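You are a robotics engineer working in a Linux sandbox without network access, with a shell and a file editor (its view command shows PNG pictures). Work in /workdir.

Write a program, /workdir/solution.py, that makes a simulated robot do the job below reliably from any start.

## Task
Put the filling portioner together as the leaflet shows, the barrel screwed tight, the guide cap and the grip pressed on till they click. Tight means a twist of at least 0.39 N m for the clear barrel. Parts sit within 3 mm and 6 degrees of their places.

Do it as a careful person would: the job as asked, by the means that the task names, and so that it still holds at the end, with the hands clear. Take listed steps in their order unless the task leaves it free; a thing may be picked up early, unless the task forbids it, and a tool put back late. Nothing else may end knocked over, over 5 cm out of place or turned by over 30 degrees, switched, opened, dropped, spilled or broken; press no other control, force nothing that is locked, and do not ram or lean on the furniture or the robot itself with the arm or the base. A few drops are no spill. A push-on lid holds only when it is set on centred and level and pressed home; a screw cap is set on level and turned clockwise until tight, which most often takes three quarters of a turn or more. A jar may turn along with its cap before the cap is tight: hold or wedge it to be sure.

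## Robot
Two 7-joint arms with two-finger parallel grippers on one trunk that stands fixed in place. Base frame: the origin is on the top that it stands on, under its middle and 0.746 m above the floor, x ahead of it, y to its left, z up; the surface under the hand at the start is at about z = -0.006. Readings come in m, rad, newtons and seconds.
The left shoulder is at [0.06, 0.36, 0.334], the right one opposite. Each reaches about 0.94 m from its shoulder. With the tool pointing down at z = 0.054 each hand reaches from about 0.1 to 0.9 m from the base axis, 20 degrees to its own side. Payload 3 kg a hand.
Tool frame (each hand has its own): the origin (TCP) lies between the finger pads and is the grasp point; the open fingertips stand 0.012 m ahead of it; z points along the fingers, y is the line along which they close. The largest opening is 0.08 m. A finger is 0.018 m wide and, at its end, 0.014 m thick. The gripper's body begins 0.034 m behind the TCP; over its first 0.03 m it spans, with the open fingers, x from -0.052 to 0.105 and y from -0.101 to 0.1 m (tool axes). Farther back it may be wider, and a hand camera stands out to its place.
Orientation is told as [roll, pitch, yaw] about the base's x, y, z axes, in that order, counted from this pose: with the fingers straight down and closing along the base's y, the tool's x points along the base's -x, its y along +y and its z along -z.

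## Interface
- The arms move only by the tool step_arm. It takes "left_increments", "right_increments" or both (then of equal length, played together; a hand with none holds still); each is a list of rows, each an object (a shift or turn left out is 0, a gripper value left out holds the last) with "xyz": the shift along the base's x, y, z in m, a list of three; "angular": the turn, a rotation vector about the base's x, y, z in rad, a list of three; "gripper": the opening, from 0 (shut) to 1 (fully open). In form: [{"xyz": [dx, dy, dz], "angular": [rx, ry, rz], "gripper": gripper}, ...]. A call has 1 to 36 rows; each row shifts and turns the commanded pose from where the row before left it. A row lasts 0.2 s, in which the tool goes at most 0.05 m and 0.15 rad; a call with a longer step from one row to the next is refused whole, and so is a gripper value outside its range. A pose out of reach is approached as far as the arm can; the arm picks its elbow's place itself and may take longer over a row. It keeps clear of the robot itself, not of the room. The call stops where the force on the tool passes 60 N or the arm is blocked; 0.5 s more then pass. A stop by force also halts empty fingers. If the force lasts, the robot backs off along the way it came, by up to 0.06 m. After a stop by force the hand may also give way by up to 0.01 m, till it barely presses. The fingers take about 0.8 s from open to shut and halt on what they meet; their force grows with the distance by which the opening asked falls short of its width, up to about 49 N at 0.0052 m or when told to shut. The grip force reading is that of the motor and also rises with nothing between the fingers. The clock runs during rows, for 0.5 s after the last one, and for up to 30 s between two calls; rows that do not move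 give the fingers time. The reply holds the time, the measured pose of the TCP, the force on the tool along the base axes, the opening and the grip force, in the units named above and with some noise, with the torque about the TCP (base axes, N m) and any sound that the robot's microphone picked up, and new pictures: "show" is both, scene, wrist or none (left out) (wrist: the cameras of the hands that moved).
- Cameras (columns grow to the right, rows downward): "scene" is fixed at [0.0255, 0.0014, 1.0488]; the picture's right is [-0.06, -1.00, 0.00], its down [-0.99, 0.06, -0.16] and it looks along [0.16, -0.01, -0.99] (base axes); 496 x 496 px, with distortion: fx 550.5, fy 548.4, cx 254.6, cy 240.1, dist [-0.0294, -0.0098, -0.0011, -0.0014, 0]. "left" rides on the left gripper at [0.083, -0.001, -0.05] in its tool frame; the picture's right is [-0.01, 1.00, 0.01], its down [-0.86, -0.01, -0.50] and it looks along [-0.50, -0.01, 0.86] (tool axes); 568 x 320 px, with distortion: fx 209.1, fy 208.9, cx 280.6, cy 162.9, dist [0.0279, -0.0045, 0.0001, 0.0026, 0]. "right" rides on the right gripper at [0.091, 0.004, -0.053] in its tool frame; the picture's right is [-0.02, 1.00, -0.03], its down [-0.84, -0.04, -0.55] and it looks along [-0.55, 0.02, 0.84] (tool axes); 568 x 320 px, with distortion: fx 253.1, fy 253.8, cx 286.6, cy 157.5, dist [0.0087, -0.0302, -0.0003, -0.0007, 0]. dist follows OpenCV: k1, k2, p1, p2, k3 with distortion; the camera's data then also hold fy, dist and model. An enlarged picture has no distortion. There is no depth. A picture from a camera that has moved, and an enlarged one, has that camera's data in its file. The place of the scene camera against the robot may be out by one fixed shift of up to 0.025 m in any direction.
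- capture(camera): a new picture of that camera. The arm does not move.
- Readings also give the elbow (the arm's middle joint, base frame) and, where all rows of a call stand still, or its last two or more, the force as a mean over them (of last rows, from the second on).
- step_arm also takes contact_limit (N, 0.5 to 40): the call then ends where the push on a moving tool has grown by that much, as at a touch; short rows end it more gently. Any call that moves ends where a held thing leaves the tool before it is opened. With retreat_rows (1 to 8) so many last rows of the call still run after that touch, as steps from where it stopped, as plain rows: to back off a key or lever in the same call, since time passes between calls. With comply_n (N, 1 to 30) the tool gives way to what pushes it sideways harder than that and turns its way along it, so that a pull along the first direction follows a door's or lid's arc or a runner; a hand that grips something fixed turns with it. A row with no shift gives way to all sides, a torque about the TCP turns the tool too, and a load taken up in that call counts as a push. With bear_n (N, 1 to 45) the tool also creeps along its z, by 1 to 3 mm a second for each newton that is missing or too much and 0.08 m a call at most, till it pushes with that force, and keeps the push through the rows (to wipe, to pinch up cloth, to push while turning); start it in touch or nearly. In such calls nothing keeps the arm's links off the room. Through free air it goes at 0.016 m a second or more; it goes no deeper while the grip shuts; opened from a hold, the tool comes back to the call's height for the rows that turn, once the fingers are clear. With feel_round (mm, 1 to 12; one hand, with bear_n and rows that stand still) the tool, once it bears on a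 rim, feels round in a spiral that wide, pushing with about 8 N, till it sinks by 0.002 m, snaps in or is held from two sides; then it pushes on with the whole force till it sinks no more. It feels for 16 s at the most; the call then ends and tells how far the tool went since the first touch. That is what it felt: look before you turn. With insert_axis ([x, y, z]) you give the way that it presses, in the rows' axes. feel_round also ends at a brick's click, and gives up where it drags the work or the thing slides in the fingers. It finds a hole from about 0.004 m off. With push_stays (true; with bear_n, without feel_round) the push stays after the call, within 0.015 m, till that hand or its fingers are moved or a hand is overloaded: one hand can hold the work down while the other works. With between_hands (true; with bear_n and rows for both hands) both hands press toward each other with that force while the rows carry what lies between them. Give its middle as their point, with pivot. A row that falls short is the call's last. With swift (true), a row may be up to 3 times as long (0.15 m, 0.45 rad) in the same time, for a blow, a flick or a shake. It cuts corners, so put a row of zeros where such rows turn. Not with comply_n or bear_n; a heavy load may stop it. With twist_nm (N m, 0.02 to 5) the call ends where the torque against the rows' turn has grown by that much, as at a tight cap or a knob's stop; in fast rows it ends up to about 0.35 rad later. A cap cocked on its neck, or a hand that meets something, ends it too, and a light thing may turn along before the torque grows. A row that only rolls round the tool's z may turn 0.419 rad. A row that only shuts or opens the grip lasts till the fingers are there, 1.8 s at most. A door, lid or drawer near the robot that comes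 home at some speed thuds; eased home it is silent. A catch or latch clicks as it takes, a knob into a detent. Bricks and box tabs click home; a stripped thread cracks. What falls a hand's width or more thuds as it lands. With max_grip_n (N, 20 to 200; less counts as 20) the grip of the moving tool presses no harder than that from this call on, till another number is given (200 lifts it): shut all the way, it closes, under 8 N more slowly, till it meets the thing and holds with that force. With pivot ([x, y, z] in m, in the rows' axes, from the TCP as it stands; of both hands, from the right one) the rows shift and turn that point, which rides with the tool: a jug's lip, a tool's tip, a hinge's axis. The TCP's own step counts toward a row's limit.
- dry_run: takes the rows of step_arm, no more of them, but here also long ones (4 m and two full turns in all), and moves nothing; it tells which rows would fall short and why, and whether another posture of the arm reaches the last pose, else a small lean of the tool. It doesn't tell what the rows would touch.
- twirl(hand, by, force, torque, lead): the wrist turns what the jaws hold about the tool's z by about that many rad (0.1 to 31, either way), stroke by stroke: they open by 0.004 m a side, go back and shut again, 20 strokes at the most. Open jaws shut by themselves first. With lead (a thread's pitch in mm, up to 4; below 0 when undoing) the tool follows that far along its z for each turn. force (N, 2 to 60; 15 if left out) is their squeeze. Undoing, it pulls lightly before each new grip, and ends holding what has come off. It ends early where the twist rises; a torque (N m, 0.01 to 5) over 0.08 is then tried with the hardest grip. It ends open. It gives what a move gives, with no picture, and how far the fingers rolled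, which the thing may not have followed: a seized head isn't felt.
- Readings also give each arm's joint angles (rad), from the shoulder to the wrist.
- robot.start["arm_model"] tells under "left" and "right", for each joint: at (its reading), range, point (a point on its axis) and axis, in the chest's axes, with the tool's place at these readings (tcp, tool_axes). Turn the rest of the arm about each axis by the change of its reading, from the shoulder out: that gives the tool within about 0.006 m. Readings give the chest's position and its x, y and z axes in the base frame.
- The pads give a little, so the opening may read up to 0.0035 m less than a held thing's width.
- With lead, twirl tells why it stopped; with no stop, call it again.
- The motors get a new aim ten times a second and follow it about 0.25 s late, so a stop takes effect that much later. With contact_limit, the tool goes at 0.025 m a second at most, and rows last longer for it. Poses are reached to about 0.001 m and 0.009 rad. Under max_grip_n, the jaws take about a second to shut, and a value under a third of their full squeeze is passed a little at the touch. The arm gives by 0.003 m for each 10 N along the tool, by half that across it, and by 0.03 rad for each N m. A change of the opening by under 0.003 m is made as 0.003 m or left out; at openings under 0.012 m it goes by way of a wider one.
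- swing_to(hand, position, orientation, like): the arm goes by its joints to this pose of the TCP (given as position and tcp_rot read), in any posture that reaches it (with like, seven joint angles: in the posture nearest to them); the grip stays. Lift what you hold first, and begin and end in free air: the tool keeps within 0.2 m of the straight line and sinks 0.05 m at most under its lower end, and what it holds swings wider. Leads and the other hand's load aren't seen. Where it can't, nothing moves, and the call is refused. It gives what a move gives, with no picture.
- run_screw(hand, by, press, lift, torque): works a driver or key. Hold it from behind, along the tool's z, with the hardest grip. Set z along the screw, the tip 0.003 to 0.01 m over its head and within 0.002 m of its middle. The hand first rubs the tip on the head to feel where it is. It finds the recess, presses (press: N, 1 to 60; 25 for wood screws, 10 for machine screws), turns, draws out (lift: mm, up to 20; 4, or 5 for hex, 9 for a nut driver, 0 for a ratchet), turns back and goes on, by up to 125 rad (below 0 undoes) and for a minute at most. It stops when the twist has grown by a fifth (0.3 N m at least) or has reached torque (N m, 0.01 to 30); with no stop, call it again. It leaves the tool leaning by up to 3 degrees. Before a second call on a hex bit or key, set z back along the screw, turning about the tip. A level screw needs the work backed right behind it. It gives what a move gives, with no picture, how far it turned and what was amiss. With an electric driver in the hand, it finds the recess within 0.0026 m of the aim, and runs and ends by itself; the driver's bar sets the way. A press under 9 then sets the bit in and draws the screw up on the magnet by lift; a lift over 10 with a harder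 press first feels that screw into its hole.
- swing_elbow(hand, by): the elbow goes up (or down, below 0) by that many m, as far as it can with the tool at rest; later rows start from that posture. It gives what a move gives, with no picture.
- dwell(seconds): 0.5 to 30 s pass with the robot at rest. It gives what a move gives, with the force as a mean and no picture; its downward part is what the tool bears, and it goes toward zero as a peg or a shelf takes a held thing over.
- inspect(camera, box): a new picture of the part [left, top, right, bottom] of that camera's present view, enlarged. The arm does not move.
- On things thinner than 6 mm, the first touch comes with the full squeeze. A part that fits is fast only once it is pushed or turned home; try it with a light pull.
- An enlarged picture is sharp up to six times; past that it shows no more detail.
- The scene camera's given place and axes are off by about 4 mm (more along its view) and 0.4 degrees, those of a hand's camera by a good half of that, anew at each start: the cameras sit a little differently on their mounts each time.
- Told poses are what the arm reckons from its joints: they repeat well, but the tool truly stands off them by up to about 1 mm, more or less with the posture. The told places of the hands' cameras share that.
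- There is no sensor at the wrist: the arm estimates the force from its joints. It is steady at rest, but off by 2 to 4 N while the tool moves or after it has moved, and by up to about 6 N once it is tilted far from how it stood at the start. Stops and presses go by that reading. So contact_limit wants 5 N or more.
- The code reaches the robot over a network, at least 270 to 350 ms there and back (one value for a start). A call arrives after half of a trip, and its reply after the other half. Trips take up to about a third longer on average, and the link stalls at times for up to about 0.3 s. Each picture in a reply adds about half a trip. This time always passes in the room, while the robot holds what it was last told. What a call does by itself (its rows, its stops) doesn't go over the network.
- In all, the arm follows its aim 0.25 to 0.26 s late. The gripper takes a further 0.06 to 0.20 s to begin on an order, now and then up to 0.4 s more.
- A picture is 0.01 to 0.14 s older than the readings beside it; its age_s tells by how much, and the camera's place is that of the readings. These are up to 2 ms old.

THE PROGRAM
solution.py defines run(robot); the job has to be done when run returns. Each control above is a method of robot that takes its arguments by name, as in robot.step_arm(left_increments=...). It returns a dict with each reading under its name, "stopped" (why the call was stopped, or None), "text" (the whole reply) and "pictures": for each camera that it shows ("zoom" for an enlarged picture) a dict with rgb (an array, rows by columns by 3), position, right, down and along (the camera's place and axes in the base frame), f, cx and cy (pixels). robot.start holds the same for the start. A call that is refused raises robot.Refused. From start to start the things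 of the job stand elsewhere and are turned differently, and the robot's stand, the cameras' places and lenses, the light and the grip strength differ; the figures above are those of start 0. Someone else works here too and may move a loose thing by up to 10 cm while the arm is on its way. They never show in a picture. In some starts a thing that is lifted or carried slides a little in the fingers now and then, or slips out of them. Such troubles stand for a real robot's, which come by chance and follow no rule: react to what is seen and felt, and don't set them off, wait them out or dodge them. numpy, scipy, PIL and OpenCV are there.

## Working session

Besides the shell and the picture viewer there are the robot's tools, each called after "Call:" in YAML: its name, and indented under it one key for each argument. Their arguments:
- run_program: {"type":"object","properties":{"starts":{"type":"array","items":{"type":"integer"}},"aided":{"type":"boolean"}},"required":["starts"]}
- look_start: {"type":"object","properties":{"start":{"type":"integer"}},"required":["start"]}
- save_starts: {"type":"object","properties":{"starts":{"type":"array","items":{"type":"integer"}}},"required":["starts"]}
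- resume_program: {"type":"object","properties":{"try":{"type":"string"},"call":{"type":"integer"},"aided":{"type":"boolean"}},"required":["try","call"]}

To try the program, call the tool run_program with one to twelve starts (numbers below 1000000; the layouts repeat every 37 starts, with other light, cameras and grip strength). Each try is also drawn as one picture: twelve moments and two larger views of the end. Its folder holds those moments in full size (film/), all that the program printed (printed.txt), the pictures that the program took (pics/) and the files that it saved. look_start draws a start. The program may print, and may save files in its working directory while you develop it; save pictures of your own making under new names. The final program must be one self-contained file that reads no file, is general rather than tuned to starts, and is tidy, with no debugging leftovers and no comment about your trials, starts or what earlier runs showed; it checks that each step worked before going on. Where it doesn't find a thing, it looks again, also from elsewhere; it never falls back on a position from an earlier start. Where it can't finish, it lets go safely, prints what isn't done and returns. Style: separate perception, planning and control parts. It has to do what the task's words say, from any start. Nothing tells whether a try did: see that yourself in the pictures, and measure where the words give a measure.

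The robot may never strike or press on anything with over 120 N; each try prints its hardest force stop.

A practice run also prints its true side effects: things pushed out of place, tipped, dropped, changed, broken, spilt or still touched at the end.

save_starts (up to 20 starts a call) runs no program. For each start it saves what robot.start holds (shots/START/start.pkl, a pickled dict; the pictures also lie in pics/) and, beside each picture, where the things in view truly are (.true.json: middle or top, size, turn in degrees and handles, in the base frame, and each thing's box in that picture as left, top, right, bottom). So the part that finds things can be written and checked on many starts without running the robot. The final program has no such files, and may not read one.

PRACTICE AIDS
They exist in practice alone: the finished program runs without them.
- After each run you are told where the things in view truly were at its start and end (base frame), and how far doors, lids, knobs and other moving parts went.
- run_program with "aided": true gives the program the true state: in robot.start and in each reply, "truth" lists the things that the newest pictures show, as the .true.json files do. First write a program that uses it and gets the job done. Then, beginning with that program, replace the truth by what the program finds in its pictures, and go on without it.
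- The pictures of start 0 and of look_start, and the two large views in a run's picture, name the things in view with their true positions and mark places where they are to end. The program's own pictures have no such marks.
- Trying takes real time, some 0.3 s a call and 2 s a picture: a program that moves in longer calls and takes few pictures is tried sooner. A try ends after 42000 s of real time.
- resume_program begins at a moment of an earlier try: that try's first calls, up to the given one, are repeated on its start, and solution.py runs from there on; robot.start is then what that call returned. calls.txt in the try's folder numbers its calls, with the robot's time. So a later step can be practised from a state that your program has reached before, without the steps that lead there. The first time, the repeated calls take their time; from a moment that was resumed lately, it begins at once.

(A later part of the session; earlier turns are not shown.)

```bash
cd /workdir && ls && wc -l src/* dev/* && cat src/00_head.py src/10_parts.py
```

```text
data
dev
pics
runs
shots
solution.py
src
start0
tmp
   76 src/00_head.py
  138 src/10_parts.py
  167 src/20_see.py
  106 src/40_kin.py
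   52 dev/base.py
   18 dev/e1.py
   41 dev/e2.py
   45 dev/e3.py
   45 dev/e3b.py
    1 dev/lg.sh
   24 dev/lib.py
   67 dev/prof.py
   21 dev/seg0.py
   16 dev/t_kin.py
  817 total
"""Assembles the filling portioner with two arms and their hand cameras.

Sections: geometry and part models, perception, planning, control, the job itself.
Lengths are in metres, angles in radians, all in the robot's base frame unless said otherwise.
"""
import itertools
from dataclasses import dataclass, replace

import cv2
import numpy as np
from scipy import ndimage
from scipy.optimize import least_squares
from scipy.spatial import ConvexHull
from scipy.spatial.transform import Rotation

# ======================================================================================
# Geometry
# ======================================================================================

MM = 0.001
UP = np.array([0.0, 0.0, 1.0])
TOOL_DOWN = np.diag([-1.0, 1.0, -1.0])
HANDS = ("left", "right")


def unit(v):
    v = np.asarray(v, float)
    return v / np.maximum(np.linalg.norm(v, axis=-1, keepdims=True), 1e-12)


def turn(vector):
    """Rotation matrix (or matrices) of a rotation vector."""
    return Rotation.from_rotvec(np.array(vector, float)).as_matrix()


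def heading(angle):
    return np.array([np.cos(angle), np.sin(angle), 0.0])


def angle_between(a, b):
    return float(np.arctan2(np.linalg.norm(np.cross(a, b)), np.dot(a, b)))


def across(axis):
    """Two unit vectors square to an axis and to each other."""
    u = unit(np.cross([0.0, 1.0, 0.0] if abs(axis[2]) > 0.7 else UP, axis))
    return u, np.cross(axis, u)


def tool_axes(yaw, lean=0.0):
    """Tool pointing down, leant about its closing line (above 0: camera side up), then turned."""
    return turn(yaw * UP) @ turn([0.0, lean, 0.0]) @ TOOL_DOWN


def other(hand):
    return HANDS[1 - HANDS.index(hand)]


@dataclass(frozen=True)
class Pose:
    """A frame: its origin p and its axes as the columns of R."""
    p: np.ndarray
    R: np.ndarray

    def outward(self, points):
        return np.asarray(points) @ self.R.T + self.p

    def inverse(self):
        return Pose(-self.R.T @ self.p, self.R.T)

    def shifted(self, by):
        return Pose(self.p + by, self.R)

    def __matmul__(self, inner):
        return Pose(self.outward(inner.p), self.R @ inner.R)


# ======================================================================================
# Part models
# ======================================================================================

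class Shape:
    """A solid of revolution at its nominal size, perhaps with some blocks beside it.

    The outline is (radius, height) in mm, anticlockwise round its section; a block is two opposite corners.
    """

    def __init__(self, name, colour, outline, blocks=()):
        self.name, self.colour = name, colour
        self.blocks = np.reshape(blocks, (-1, 2, 3)) * MM
        self.starts = np.array(outline, float) * MM
        self.runs = np.roll(self.starts, -1, 0) - self.starts
        self.normals = unit(self.runs[:, ::-1] * [1, -1])
        self.radius, self.height = self.starts.max(0)
        self.drums = [np.array([start, start + run]) for start, run in zip(self.starts, self.runs) if run[1] > 0]
        ring = np.array([heading(a) for a in np.arange(20) * np.pi / 10])
        self.pieces = [np.concatenate([r * ring + z * UP for r, z in drum]) for drum in self.drums]
        self.pieces += [np.array(list(itertools.product(*block.T))) for block in self.blocks]

    def distance(self, points):
        """From each point to the solid with its holes filled; below zero inside."""
        radial = np.hypot(points[..., 0], points[..., 1])
        gaps = [np.stack([radial - d[:, 0].max(), abs(points[..., 2] - d[:, 1].mean()) - np.ptp(d[:, 1]) / 2], -1)
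                for d in self.drums]
        gaps += [abs(points - block.mean(0)) - np.ptp(block, 0) / 2 for block in self.blocks]
        return np.min([np.linalg.norm(np.maximum(g, 0), axis=-1) + np.minimum(g.max(-1), 0) for g in gaps], 0)

    def edges(self, eye):
        """Points on the rims and on the contour as seen from the eye, their tangents and weights."""
        distance, bearing = np.hypot(*eye[:2]), np.arctan2(eye[1], eye[0])
        points, tangents, weights = [], [], []
        for i, ((r, z), run, normal) in enumerate(zip(self.starts, self.runs, self.normals)):
            if r > 0:
                a = np.linspace(0, 2 * np.pi, int(30 + 2500 * r), endpoint=False)
                sight = np.c_[distance * np.cos(a - bearing) - r, np.full(len(a), eye[2] - z)]
                facing = (sight @ self.normals[[i - 1, i]].T > 0).sum(1)
                convex = run @ self.normals[i - 1] < 0
                a, facing = a[facing >= 2 - convex], facing[facing >= 2 - convex]
                points.append(np.c_[r * np.cos(a), r * np.sin(a), np.full(len(a), z)])
                tangents.append(np.c_[-np.sin(a), np.cos(a), np.zeros(len(a))])
                weights.append(np.where(facing == 1, 1.0, 0.4))
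            reach = normal[0] * r - normal[1] * (eye[2] - z)
            count = int(np.linalg.norm(run) / (1.5 * MM))
            if count and r + run[0] / 2 > 0 and abs(reach) < abs(normal[0]) * distance:
                radii, heights = ([r, z] + np.outer((np.arange(count) + 0.5) / count, run)).T
                for a in bearing + np.array([1, -1]) * np.arccos(reach / (normal[0] * distance)):
                    points.append(np.c_[radii * np.cos(a), radii * np.sin(a), heights])
                    tangents.append(np.tile(unit(run[0] * heading(a) + run[1] * UP), (count, 1)))
                    weights.append(np.ones(count))
        return np.concatenate(points), np.concatenate(tangents), np.concatenate(weights)

    def hides(self, points, eye):
        """Whether the solid stands between each point and the eye."""
        way = unit(eye - points)[:, None]
        start = points[:, None]
        outward, upward = self.normals.T
        level = np.sum(self.normals * self.starts, 1) - upward * start[..., 2]
        climb = upward * way[..., 2]
        a = outward ** 2 * np.sum(way[..., :2] ** 2, -1) - climb ** 2
        b = outward ** 2 * np.sum(way[..., :2] * start[..., :2], -1) + level * climb
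        c = outward ** 2 * np.sum(start[..., :2] ** 2, -1) - level ** 2
        square = np.where(abs(outward) < 1e-6, 0.0, b * b - a * c)
        hidden = np.zeros(len(points), bool)
        for sign in (1, -1):
            t = (sign * np.sqrt(np.maximum(square, 0)) - b) / (a + 1e-12)
            hit = start + t[..., None] * way
            offset = np.stack([np.hypot(hit[..., 0], hit[..., 1]), hit[..., 2]], -1) - self.starts
            share = np.sum(offset * self.runs, -1) / np.sum(self.runs ** 2, 1)
            on_face = (abs(np.sum(offset * self.normals, -1)) < 1e-6) & (share > 0) & (share < 1)
            hidden |= np.any((square >= 0) & (t > 0.2 * MM) & on_face, 1)
        return hidden


@dataclass(frozen=True)
class Body:
    """A shape at its true size in some frame. The pose's origin is the middle of its underside."""
    shape: Shape
    pose: Pose
    scale: float

    def outward(self, points):
        return self.pose.outward(np.asarray(points) * self.scale)

    def inward(self, points):
        return (points - self.pose.p) @ self.pose.R / self.scale

    def on_axis(self, height):
        return self.outward(height * UP)

    def distance(self, points):
        return self.scale * self.shape.distance(self.inward(points))

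    def moved(self, by):
        return replace(self, pose=by @ self.pose)

    @property
    def axis(self):
        return self.pose.R[:, 2]

    @property
    def middle(self):
        return self.on_axis(self.shape.height / 2)


def finger_boxes(gap):
    """Opposite corners of the boxes that hold the two fingers, in the tool frame."""
    boxes = np.array([[[-9, 0, -9], [9, 15, 12]], [[-10.5, 8, -22], [10.5, 22, -9]], [[-10.5, 12, -40], [10.5, 28, -22]]])
    return [(box * MM + [0, gap / 2, 0]) * [1, side, 1] for box in boxes for side in (1, -1)]


STAND = Shape("stand", "red",
              [(13.6, 60), (32, 60), (32, 70), (23.8, 70), (23.8, 84), (14.1, 84), (13.6, 83)],
              [[(-65, -60, 0), (65, 80, 12)], [(-18, 48, 12), (18, 68, 72)], [(-17, 28, 60), (17, 48, 70)]])
NOZZLE = Shape("steel nozzle", "steel",
               [(5, 0), (7.3, 0), (13, 18), (13, 30), (22.8, 30), (22.8, 39), (9, 39), (7.35, 37.5), (7.35, 20)])
VALVE = Shape("red valve", "red",
              [(0, 0), (4.1, 0), (6.9, 5.6), (6.9, 9), (10.45, 9), (10.45, 16.5), (8.9, 18), (0, 18)])
SEAL = Shape("white seal ring", "white",
             [(13.1, 0), (20.2, 0), (22.2, 2), (22.2, 9.5), (11.1, 9.5), (11.1, 2)])
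BARREL = Shape("clear barrel", "clear",
               [(27, 0), (29.4, 0), (29.4, 34), (25.1, 34), (25.1, 100), (22, 100), (21, 98), (21, 33),
                (12.3, 33), (12.3, 30), (25.2, 30), (25.2, 2.2)])
PISTON = Shape("piston", "white",
               [(0, 0), (18.5, 0), (19.85, 1.5), (19.85, 8), (9.8, 8), (9.8, 18), (5, 18), (5, 105), (4, 107), (0, 107)])
RING = Shape("blue piston ring", "blue",
             [(11.65, 0), (18.75, 0), (20, 1.25), (20, 7.75), (18.75, 9), (11.65, 9), (10.4, 7.75), (10.4, 1.25)])
CAP = Shape("black guide cap", "black",
            [(27, 0), (28.5, 0), (28.5, 15), (27.5, 16), (5.65, 16), (5.65, 10), (7.6, 8), (25.5, 8), (25.5, 1.5)])
SLEEVE = Shape("brass portion sleeve", "yellow",
               [(6.75, 0), (10.5, 0), (11, 0.5), (11, 17.5), (10.5, 18), (6.75, 18), (5.5, 16.75), (5.5, 1.25)])
GRIP = Shape("red piston grip", "red",
             [(6.9, 0), (11, 0), (11, 12), (19, 17), (19, 27), (12, 32), (0, 32), (0, 13), (5.3, 13), (5.3, 1.5)])
PARTS = (NOZZLE, VALVE, SEAL, BARREL, PISTON, RING, CAP, SLEEVE, GRIP)
```

```bash
cd /workdir && cat src/20_see.py src/40_kin.py
```

```text
# ======================================================================================
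# Perception: pictures, and fitting the part models to their edges
# ======================================================================================

@dataclass(frozen=True)
class View:
    """A picture without distortion. The camera's axes are right, down, along."""
    rgb: np.ndarray
    f: float
    centre: np.ndarray
    camera: Pose
    tool: Pose = None
    gap: float = 0.0

    @staticmethod
    def of(picture):
        rgb, f, cx, cy = picture["rgb"], picture["f"], picture["cx"], picture["cy"]
        if "dist" in picture:
            lens = np.array([[f, 0, cx], [0, picture["fy"], cy], [0, 0, 1]])
            plain = np.array([[f, 0, cx], [0, f, cy], [0, 0, 1]])
            maps = cv2.initUndistortRectifyMap(lens, np.array(picture["dist"], float), None, plain,
                                               rgb.shape[1::-1], cv2.CV_32FC1)
            rgb = cv2.remap(np.ascontiguousarray(rgb), *maps, cv2.INTER_LINEAR, borderMode=cv2.BORDER_REPLICATE)
        axes = Rotation.from_matrix(np.c_[picture["right"], picture["down"], picture["along"]])
        return View(rgb, f, np.array([cx, cy]), Pose(np.array(picture["position"], float), axes.as_matrix()))

    def project(self, points):
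        local = (points - self.camera.p) @ self.camera.R
        return self.centre + self.f * local[..., :2] / np.maximum(local[..., 2:], 1e-4)

    def shows(self, pixels, border=0):
        return np.all((pixels >= border) & (pixels <= np.array(self.rgb.shape[1::-1]) - 1 - border), -1)

    def on_level(self, pixels, height):
        """Where the rays of these pixels meet a level plane."""
        flat = (np.asarray(pixels, float) - self.centre) / self.f
        rays = np.concatenate([flat, np.ones_like(flat[..., :1])], -1) @ self.camera.R.T
        return self.camera.p + rays * (height - self.camera.p[2]) / np.minimum(rays[..., 2:], -1e-3)

    def behind_fingers(self, points):
        hidden = np.zeros(len(points), bool)
        if self.tool is None:
            return hidden
        to_tool = self.tool.inverse()
        start = to_tool.outward(points)
        way = to_tool.outward(self.camera.p) - start + 1e-9
        for corners in finger_boxes(self.gap):
            t = (corners[:, None] - start) / way
            enter, leave = t.min(0).max(1), t.max(0).min(1)
            hidden |= (enter < leave) & (leave > 0)
        return hidden


def visible_edges(view, bodies, screens=()):
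    """For each body: the edge points in sight (own frame), their normals in the picture, their weights."""
    found = []
    for body in bodies:
        points, tangents, weights = body.shape.edges(body.inward(view.camera.p))
        world = body.outward(points)
        keep = view.shows(view.project(world), 3) & ~view.behind_fingers(world)
        for screen in (*bodies, *screens):
            keep[keep] = ~screen.shape.hides(screen.inward(world[keep]), screen.inward(view.camera.p))
        points, tangents = points[keep], tangents[keep]
        way = unit(view.project(body.outward(points + 1e-4 * tangents)) - view.project(world[keep]))
        found.append((points, way[:, ::-1] * [1, -1], weights[keep]))
    return found


@dataclass(frozen=True)
class Fit:
    """Fitted values, their standard errors, and the share of the outline found in the worst picture."""
    values: np.ndarray
    errors: np.ndarray
    support: float


class EdgeFitter:
    """Adjusts some values till the edges of the modelled bodies lie on the edges in the pictures.

    scenes(values) gives, for each picture, (view, bodies to fit, bodies that only hide them).
    spread is how far each value is expected to lie from its first guess.
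    """

    CONTRAST = 3.0
    DIRECTIONS = 8

    def __init__(self, scenes, guess, spread):
        self.scenes, self.spread = scenes, np.array(spread, float)
        self.guess = self.values = np.array(guess, float)
        self.slopes = []
        for view, _, _ in scenes(self.guess):
            smooth = cv2.GaussianBlur(150 * np.log(view.rgb.astype(np.float32) + 60), (0, 0), 0.9)
            self.slopes.append([cv2.Sobel(smooth, -1, dx, 1 - dx, scale=1 / 8) for dx in (1, 0)])

    def _strength(self, power):
        return power / (power + self.CONTRAST ** 2)

    def _linearise(self):
        """Per picture: pixels of the edge points, their change with the values, normals, weights, pixels per metre."""
        def pixels(scene, edges):
            return np.concatenate([scene[0].project(b.outward(e[0])) for b, e in zip(scene[1], edges)])

        steps = 1e-3 * self.spread
        moved = [self.scenes(self.values + step) for step in np.diag(steps)]
        for k, scene in enumerate(self.scenes(self.values)):
            edges = visible_edges(*scene)
            at = pixels(scene, edges)
            change = np.stack([pixels(m[k], edges) - at for m in moved], -1) / steps
            normals, weights = (np.concatenate([e[i] for e in edges]) for i in (1, 2))
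            yield at, change, normals, weights, scene[0].f / np.linalg.norm(scene[1][-1].middle - scene[0].camera.p)

    def search(self, reach, counts):
        """Tries a grid over the first few values and keeps the point where most edges are met."""
        axes = [np.linspace(-r, r, n) for r, n in zip(reach, counts)]
        grid = np.array(list(itertools.product(*axes)))
        score, total = np.zeros(len(grid)), 1e-6
        for (gx, gy), (at, change, normals, weights, density) in zip(self.slopes, self._linearise()):
            size = 2 * int(0.6 * density * (axes[0][1] - axes[0][0])) + 3
            maps = []
            for angle in np.arange(self.DIRECTIONS) * np.pi / self.DIRECTIONS:
                c, s = np.cos(angle), np.sin(angle)
                power = np.sum((gx * c + gy * s) ** 2 - 4 * (gy * c - gx * s) ** 2, -1)
                strength = self._strength(np.maximum(power, 0) / 3).astype(np.float32)
                maps.append(np.pad(cv2.blur(cv2.dilate(strength, np.ones((size, size))), (size, size)), 1))
            which = np.round(np.arctan2(normals[:, 1], normals[:, 0]) / np.pi * self.DIRECTIONS).astype(int)
            for i, weight in enumerate(weights):
                u, v = np.round(at[i, :, None] + change[i, :, :len(reach)] @ grid.T + 1).astype(int)
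                met = maps[which[i] % self.DIRECTIONS]
                score += weight * met[v.clip(0, met.shape[0] - 1), u.clip(0, met.shape[1] - 1)]
                total += weight
        best = grid[np.argmax(score / total - 0.03 * np.sum((grid / reach) ** 2, 1))]
        self.values = self.values + np.pad(best, (0, len(self.values) - len(best)))
        return self

    def _match(self, slopes, at, normals, width):
        """How far along its normal each point has an edge, and how sure that is."""
        offsets = np.arange(-int(3 * width) - 2, int(3 * width) + 3)
        where = (at[:, None] + offsets[:, None] * normals[:, None]).astype(np.float32)
        gx, gy = (cv2.remap(g, where, None, cv2.INTER_LINEAR) for g in slopes)
        slope = np.linalg.norm(gx * normals[:, None, :1] + gy * normals[:, None, 1:], axis=-1)
        before, here, after = slope[:, :-2], slope[:, 1:-1], slope[:, 2:]
        peak = (here >= before) & (here > after)
        offset = offsets[1:-1] + peak * (after - before) / np.maximum(2 * (2 * here - before - after), 1e-6)
        pull = peak * self._strength(here ** 2) ** 2 * np.exp(-0.5 * (offset / width) ** 2)
        total = pull.sum(1) + 1e-9
        return (pull * offset).sum(1) / total, total / (total + 0.15)

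    def refine(self, widths=(1.0, 0.7, 0.5, 0.35, 0.25, 0.15, 0.1)):
        """Pulls the points to the edges near them, within a band (mm) that narrows step by step."""
        for width in widths:
            normal = np.diag(self.spread ** -2.0)
            pull = normal @ (self.guess - self.values)
            supports = []
            for slopes, (at, change, normals, weights, density) in zip(self.slopes, self._linearise()):
                if np.sum(weights == 1) < 12:
                    supports.append(0.0)
                    continue
                band = max(width * MM * density, 0.8)
                offset, sure = self._match(slopes, at, normals, band)
                J = np.einsum("nk,nkp->np", normals, change)
                weighted = J.T * weights * sure / (2.0 * band) ** 2
                normal, pull = normal + weighted @ J, pull + weighted @ offset
                supports.append(np.mean(sure[weights == 1] > 0.5))
            self.values = self.values + np.linalg.solve(normal, pull)
        return Fit(self.values, np.sqrt(np.diag(np.linalg.inv(normal))), min(supports))


# ======================================================================================
# Planning: kinematics
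# ======================================================================================

def spin(axis, angles):
    """Rotation matrices about one axis for many angles."""
    K = np.cross(np.eye(3), axis)
    angles = np.asarray(angles)[..., None, None]
    return np.eye(3) + np.sin(angles) * K + (1 - np.cos(angles)) * (K @ K)


def apply(R, v):
    return (R @ v[..., None])[..., 0]


def angle_about(axis, start, end):
    """The turn about an axis that takes one vector to another."""
    return np.arctan2(np.cross(start, end) @ axis, np.sum(start * end, -1) - (start @ axis) * (end @ axis))


def two_turns(outer, inner, start, end, branch):
    """Turns about two square axes (the inner one first) that take start to end; NaN where none does."""
    a, b = end @ outer, start @ inner
    rest = np.sum(end * end, -1) - a * a - b * b
    c = branch * np.sqrt(np.where(rest >= 0, rest, np.nan))
    via = a[:, None] * outer + b[:, None] * inner + c[:, None] * np.cross(outer, inner)
    return angle_about(outer, via, end), angle_about(inner, start, via)


class Arm:
    """Forward and inverse kinematics of one arm, described as it stands with all joints at zero."""

    def __init__(self, model, chest):
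        self.limits = np.array(model["range"])
        self.axes = unit(np.array(model["axis"]) @ chest.R.T)
        self.points = chest.outward(model["point"])
        tool = chest @ Pose(np.array(model["tcp"]), np.array(model["tool_axes"]).T)
        R, t = (x[0] for x in self.links(-np.array([model["at"]])))
        self.axes, self.points = apply(R, self.axes), apply(R, self.points) + t
        self.tool = Pose(t[6], R[6]) @ tool
        self.shoulder, self.elbow, self.wrist = self.points[[1, 3, 5]]

    def links(self, postures):
        """The turn and shift of each of the seven links, for many postures."""
        R, t = np.eye(3), np.zeros(3)
        turns, shifts = [], []
        for axis, point, angles in zip(self.axes, self.points, np.asarray(postures).T):
            joint = spin(axis, angles)
            R, t = R @ joint, t + apply(R, point - joint @ point)
            turns.append(R)
            shifts.append(t)
        return np.stack(turns, 1), np.stack(shifts, 1)

    def pose(self, posture):
        R, t = self.links([posture])
        return Pose(t[0, 6], R[0, 6]) @ self.tool

    def slack(self, postures):
        """How far each joint is from the nearer end of its range."""
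        return np.minimum(postures - self.limits[:, 0], self.limits[:, 1] - postures)

    def postures(self, pose, step=0.03):
        """All postures that reach a pose, sampled along the last joint."""
        last, wrist_branch, shoulder_branch = (
            g.ravel() for g in np.meshgrid(np.arange(*self.limits[6], step), [1, -1], [1, -1]))
        whole = pose @ self.tool.inverse()
        back = spin(self.axes[6], -last)
        R, t = whole.R @ back, whole.outward(self.points[6] - back @ self.points[6])
        seen_from_hand = apply(R.transpose(0, 2, 1), self.shoulder - t) - self.wrist
        upper, fore = self.elbow - self.shoulder, self.wrist - self.elbow
        cosine = ((np.sum(seen_from_hand ** 2, -1) - upper @ upper - fore @ fore)
                  / (2 * np.linalg.norm(upper) * np.linalg.norm(fore)))
        q = np.empty((len(last), 7))
        q[:, 3] = angle_about(self.axes[3], fore, upper) + np.arccos(np.where(abs(cosine) <= 1, cosine, np.nan))
        seen_from_forearm = spin(self.axes[3], -q[:, 3]) @ -upper - fore
        q[:, 4], q[:, 5] = two_turns(self.axes[4], self.axes[5], seen_from_hand, seen_from_forearm, wrist_branch)
        for j in (5, 4, 3):
            R = R @ spin(self.axes[j], -q[:, j])
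        along = np.broadcast_to(self.axes[2], (len(q), 3))
        q[:, 0], q[:, 1] = two_turns(self.axes[0], self.axes[1], along, R @ self.axes[2], shoulder_branch)
        R = spin(self.axes[1], -q[:, 1]) @ spin(self.axes[0], -q[:, 0]) @ R
        q[:, 2] = angle_about(self.axes[2], self.axes[1], R @ self.axes[1])
        q[:, 6] = last
        return q[np.all(self.slack(q) > 0.02, 1)]

    def follow(self, posture, poses):
        """The postures of the least joint motion through a row of poses; None if a joint runs out."""
        q, path = np.array(posture, float), []
        for pose in poses:
            for _ in range(8):
                R, t = (x[0] for x in self.links([q]))
                now = Pose(t[6], R[6]) @ self.tool
                miss = np.r_[pose.p - now.p, Rotation.from_matrix(pose.R @ now.R.T).as_rotvec()]
                if np.linalg.norm(miss) < 5e-4:
                    break
                axes = apply(R, self.axes)
                J = np.c_[np.cross(axes, now.p - apply(R, self.points) - t), axes].T
                q = q + J.T @ np.linalg.solve(J @ J.T + 1e-5 * np.eye(6), miss)
            else:
                return None
            if self.slack(q).min() < 0.01:
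                return None
            path.append(q)
```

```bash
cd /workdir && cat dev/base.py dev/e2.py dev/e3.py dev/lib.py dev/lg.sh tmp/grid.py
```

```text
import numpy as np, pickle
from scipy.spatial.transform import Rotation as Rot
from PIL import Image
R0=np.diag([-1.,1,-1])
def rz(a): return Rot.from_rotvec([0,0,a]).as_matrix()
def ry(a): return Rot.from_rotvec([0,a,0]).as_matrix()
def toolR(yaw,tilt=0): return rz(yaw)@ry(tilt)@R0
LOG=open('log.txt','w')
def log(*a): print(*a,file=LOG,flush=True)
np.set_printoptions(precision=4,suppress=True,linewidth=200)
class Bot:
    def __init__(s,robot):
        s.r=robot; s.last=robot.start; s.truth={}; s.pics=[]; s.upd(robot.start)
    def upd(s,r):
        if 'left_position' in r or 'right_position' in r: s.last={**s.last,**r}
        for t in r.get('truth') or []: s.truth[t['name']]=t
        return r
    def pos(s,h): return np.array(s.last[h+'_position'])
    def R(s,h): return Rot.from_euler('xyz',s.last[h+'_tcp_rot']).as_matrix()@R0
    def q(s,h): return np.array(s.last[h+'_joint angles'])
    def show(s,h,tag=''):
        L=s.last
        extra=[l for l in L['text'].split('\n') if not l.startswith(('left_','right_','chest','t:'))]
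        log(tag,'t',L['t'],s.pos(h),L[h+'_tcp_rot'],'F',L[h+'_ft_force'],'T',L[h+'_torque'],'gap',L[h+'_finger_gap'],L[h+'_gripper_force'],'q',L[h+'_joint angles'],L['stopped'],extra)
    def rows(s,h,rows,**k):
        r=s.upd(s.r.step_arm(**{h+'_increments':rows},**k)); s.show(h,'rows%d'%len(rows)); return r
    def move(s,h,p,R=None,step=0.04,**k):
        d=np.array(p)-s.pos(h)
        w=np.zeros(3) if R is None else Rot.from_matrix(R@s.R(h).T).as_rotvec()
        n=int(max(1,np.ceil(np.linalg.norm(d)/step),np.ceil(np.linalg.norm(w)/0.14)))
        n=min(n,36)
        return s.rows(h,[{'xyz':(d/n).tolist(),'angular':(w/n).tolist()}]*n,**k)
    def grip(s,h,w,**k): return s.rows(h,[{'gripper':float(np.clip(w/0.08,0,1))}],**k)
    def swing(s,h,p,R,like=None):
        k={} if like is None else {'like':[float(x) for x in like]}
        r=s.upd(s.r.swing_to(hand=h,position=[float(x) for x in p],orientation=Rot.from_matrix(R@R0).as_euler('xyz').tolist(),**k)); s.show(h,'swing'); return r
    def cap(s,c,name=None):
        p=s.upd(s.r.capture(camera=c))['pictures'][c]; s.keep(p,c,name); return p
    def keep(s,p,c,name):
        if name:
            Image.fromarray(p['rgb']).save(name+'.png')
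            p=dict(p)
            if c!='scene': p['tcp']=s.pos(c); p['R']=s.R(c); p['gap']=s.last[c+'_finger_gap']
            p['truth']=dict(s.truth); p['cam']=c
            pickle.dump(p,open(name+'.pkl','wb'))
    def zoom(s,c,p,X,rad,name=None):
        d=np.array(X)-p['position']; z=d@p['along']
        u=p['cx']+p['f']*(d@p['right'])/z; v=p['cy']+p['f']*(d@p['down'])/z
        H,W=p['rgb'].shape[:2]
        hh=min(max(rad*p['f']/z*np.linalg.norm(d)/z,H/12),H/2); hw=hh*W/H
        u=np.clip(u,hw,W-hw); v=np.clip(v,hh,H-hh)
        z=s.upd(s.r.inspect(camera=c,box=[int(u-hw),int(v-hh),int(u+hw),int(v+hh)]))['pictures']['zoom']; s.keep(z,c,name); return z
def run(robot):
    import time
    b=Bot(robot); d=robot.start
    chest=Pose(np.array(d['chest position']),np.array(d['chest axes']).T)
    A={h:Arm(d['arm_model'][h],chest) for h in HANDS}
    mount={}
    for h in HANDS:
        p=d['pictures'][h]
        mount[h]=A[h].pose(d['arm_model'][h]['at']).inverse()@Pose(p['position'],np.c_[p['right'],p['down'],p['along']])
    def best(h,P):
        Q=A[h].postures(P,0.01); c=10*np.sum(np.maximum(0,0.35-A[h].slack(Q))**2,1)+0.5*abs(Q[:,2])+0.3*abs(Q[:,4])+0.1*abs(Q[:,0])
        return Q[c.argmin()]
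    def go(h,q):
        P=A[h].pose(q); t=time.time()
        try: b.swing(h,P.p,P.R,q)
        except robot.Refused as e: log('REFUSED',e); print('refused',e)
        log('   dq',b.q(h)-q,'dp',b.pos(h)-P.p,'real',time.time()-t)
    up={h+'_increments':[{'xyz':[-0.01,0,(0.43-b.pos(h)[2])/5]}]*5 for h in HANDS}
    b.upd(robot.step_arm(**up))
    park=np.array([0,-0.5,0,2.1,0,1.54,0])
    for h in HANDS: go(h,park)
    for h,sg in zip(HANDS,(1,-1)):
        m=mount[h]; lean0=np.arctan2(-m.R[0,2],m.R[2,2])
        for k,(c,yaw,dl) in enumerate([((0.27,0.38,0.5),0,-0.1),((0.13,0.15,0.47),-1.2,-0.1),((0.3,0.12,0.47),-0.3,-0.1),((0.55,0.08,0.48),-3.14,0),((0.55,0.33,0.48),-3.0,0)]):
            R=tool_axes(yaw*sg,lean0+dl); P=Pose(np.array(c)*[1,sg,1]-R@m.p,R)
            go(h,best(h,P)); t=time.time(); b.cap(h,f'v_{h}{k}'); log('pic',time.time()-t)
        go(h,park)
    b.cap('scene','v_scene')
    import json; json.dump(b.truth,open('truth.json','w'))
    if TEST:
        h='right'
        go(h,best(h,Pose(np.array([0.35,-0.1,0.3]),tool_axes(0.7))))
        P0=np.array([0.35,-0.1,0.3]); rng=np.random.default_rng(0)
        cmd=P0.copy()
        for k in range(6):
            tgt=P0+np.r_[rng.uniform(-0.002,0.002,2),0]
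            aim=tgt.copy()
            for it in range(4):
                d=aim-cmd; cmd=aim.copy(); w=np.array([0.004,0.004,0.004]) if k%2 else np.array([0,0,0.008])
                b.upd(robot.step_arm(right_increments=[{'xyz':(w+d).tolist()},{}]+[{'xyz':(-w/2).tolist()}]*2))
                e=tgt-b.pos(h); log('dither',k,it,e*1000,b.last['right_tcp_rot']); aim+=e
def run(robot):
    b=Bot(robot); d=robot.start
    chest=Pose(np.array(d['chest position']),np.array(d['chest axes']).T)
    A={h:Arm(d['arm_model'][h],chest) for h in HANDS}
    mount={}
    for h in HANDS:
        p=d['pictures'][h]
        mount[h]=A[h].pose(d['arm_model'][h]['at']).inverse()@Pose(p['position'],np.c_[p['right'],p['down'],p['along']])
    def best(h,P):
        Q=A[h].postures(P,0.01); c=10*np.sum(np.maximum(0,0.35-A[h].slack(Q))**2,1)+0.5*abs(Q[:,2])+0.3*abs(Q[:,4])+0.1*abs(Q[:,0])
        return Q[c.argmin()]
    def go(h,P):
        q=best(h,P) if isinstance(P,Pose) else P
        P=A[h].pose(q); b.swing(h,P.p,P.R,q)
    up={h+'_increments':[{'xyz':[-0.01,0,(0.43-b.pos(h)[2])/5]}]*5 for h in HANDS}
    b.upd(robot.step_arm(**up))
    park=np.array([0,-0.5,0,2.1,0,1.54,0])
    for h in HANDS: go(h,park)
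    b.cap('scene')
    z0=-0.001
    for h,n,yaw,zg in [('right','steel nozzle',0.3,0.040),('right','red valve',-0.7,0.018),('right','black guide cap',0,0.014),('right','blue piston ring',1.5,0.0135),('right','white seal ring',0.9,0.0135),('left','piston',-1.3,0.1),('left','brass portion sleeve',-1.57,0.018),('left','red piston grip',-1.57,0.025),('left','clear barrel',None,0.025)]:
        o=other(h); sg=1 if h=='left' else -1
        t=b.truth[n]; c=np.array(t['centre']); tag=n.split()[-1]+n[0]
        if yaw is None: yaw=np.radians(t['yaw']-180)
        go(h,Pose(np.r_[c[:2],0.25],tool_axes(yaw)))
        b.grip(h,min(0.08,t['size'][0]+0.015) if n!='piston' else 0.03)
        b.move(h,np.r_[c[:2],z0+zg+0.03],tool_axes(yaw),step=0.03);b.move(h,np.r_[c[:2],z0+zg],tool_axes(yaw),step=0.005,contact_limit=10)
        p=b.cap(h,f'{tag}_pre'); b.zoom(h,p,c,max(t['size'])*0.65,f'{tag}_prez')
        b.grip(h,0,max_grip_n=20)
        b.rows(h,[{'xyz':[0,0,0.025]}]*9)
        p=b.cap(h,f'{tag}_held'); b.zoom(h,p,b.truth[n]['centre'],max(t['size'])*0.65,f'{tag}_heldz')
        go(h,Pose(np.array([0.36,0.08*sg,0.42]),tool_axes(-1.57*sg,-0.9)))
        b.cap('scene')
        X=b.pos(h)+b.R(h)[:,2]*(z0+zg-c[2])
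        m=mount[o]; lean0=np.arctan2(-m.R[0,2],m.R[2,2])
        for k,e in enumerate([-0.67,-1.45]):
            R=tool_axes(1.57*sg,lean0+e); cam=R@m.R
            go(o,Pose(X-cam[:,2]*0.26-R@m.p,R))
            p=b.cap(o,f'{tag}_side{k}'); b.zoom(o,p,X,max(t['size'])*0.65,f'{tag}_side{k}z')
        go(o,park)
        go(h,Pose(np.r_[c[:2],0.25],tool_axes(yaw)))
        b.move(h,np.r_[c[:2],z0+zg+0.03],tool_axes(yaw),step=0.03);b.move(h,np.r_[c[:2],z0+zg],tool_axes(yaw),step=0.005,contact_limit=8)
        b.grip(h,min(0.08,b.last[h+'_finger_gap']+0.015))
        b.rows(h,[{'xyz':[0,0,0.025]}]*9)
        go(h,park)
import glob,pickle,json,time,sys
for _f in sorted(glob.glob('/workdir/src/*.py')): exec(compile(open(_f).read(),_f,'exec'))
from PIL import Image
np.set_printoptions(precision=3,suppress=True,linewidth=200)
def loadview(f):
    p=pickle.load(open(f,'rb')); v=View.of(p)
    if 'tcp' in p: v=replace(v,tool=Pose(p['tcp'],p['R']),gap=p['gap'])
    return v,p
def overlay(view,bodies,screens=(),k=2,crop=True,size=None):
    im=cv2.resize(np.ascontiguousarray(view.rgb),None,fx=k,fy=k,interpolation=cv2.INTER_CUBIC); al=[]
    for b,(pts,n,w) in zip(bodies,visible_edges(view,bodies,screens)):
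        uv=(view.project(b.outward(pts))+0.5)*k-0.5; al.append(uv)
        for (u,v),ww in zip(uv,w): cv2.circle(im,(int(round(u)),int(round(v))),1,(255,255,0) if ww==1 else (0,255,255),-1)
    al=np.concatenate(al)
    if crop and len(al):
        c=(al.min(0)+al.max(0))/2; r=(al.max(0)-al.min(0)).max()/2+10
        im=cv2.getRectSubPix(im,(int(2*r),int(2*r)),tuple(float(round(x)) for x in c))
    if size: im=cv2.resize(im,(size,size),interpolation=cv2.INTER_AREA)
    return im
def sheet(ims,cols,out='/workdir/tmp/a.png'):
    h=max(i.shape[0] for i in ims);w=max(i.shape[1] for i in ims);rows=-(-len(ims)//cols)
    G=np.zeros((rows*h,cols*w,3),np.uint8)
    for k,i in enumerate(ims): G[k//cols*h:k//cols*h+i.shape[0],k%cols*w:k%cols*w+i.shape[1]]=i
    Image.fromarray(G).save(out)
sed -e 's/"[a-z]* joints allow[^"]*"//' -e "s/'head pan[^']*'//" -e "s/'hardest press[^']*'//" -e "s/'stops so far[^']*'//" -e 's/\[[, ]*\]$//' $1
import sys
from PIL import Image, ImageDraw
out=sys.argv[1]; cols=int(sys.argv[2]); sc=float(sys.argv[3]); fs=sys.argv[4:]
ims=[Image.open(f).convert('RGB') for f in fs]
ims=[i.resize((int(i.width*sc),int(i.height*sc)),Image.LANCZOS) for i in ims]
w=max(i.width for i in ims);h=max(i.height for i in ims)
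rows=(len(ims)+cols-1)//cols
G=Image.new('RGB',(w*cols,h*rows))
d=ImageDraw.Draw(G)
for k,i in enumerate(ims):
    G.paste(i,(w*(k%cols),h*(k//cols))); d.text((w*(k%cols)+3,h*(k//cols)+3),fs[k].split('/')[-1][:-4],fill=(255,255,0))
G.save(out)
```

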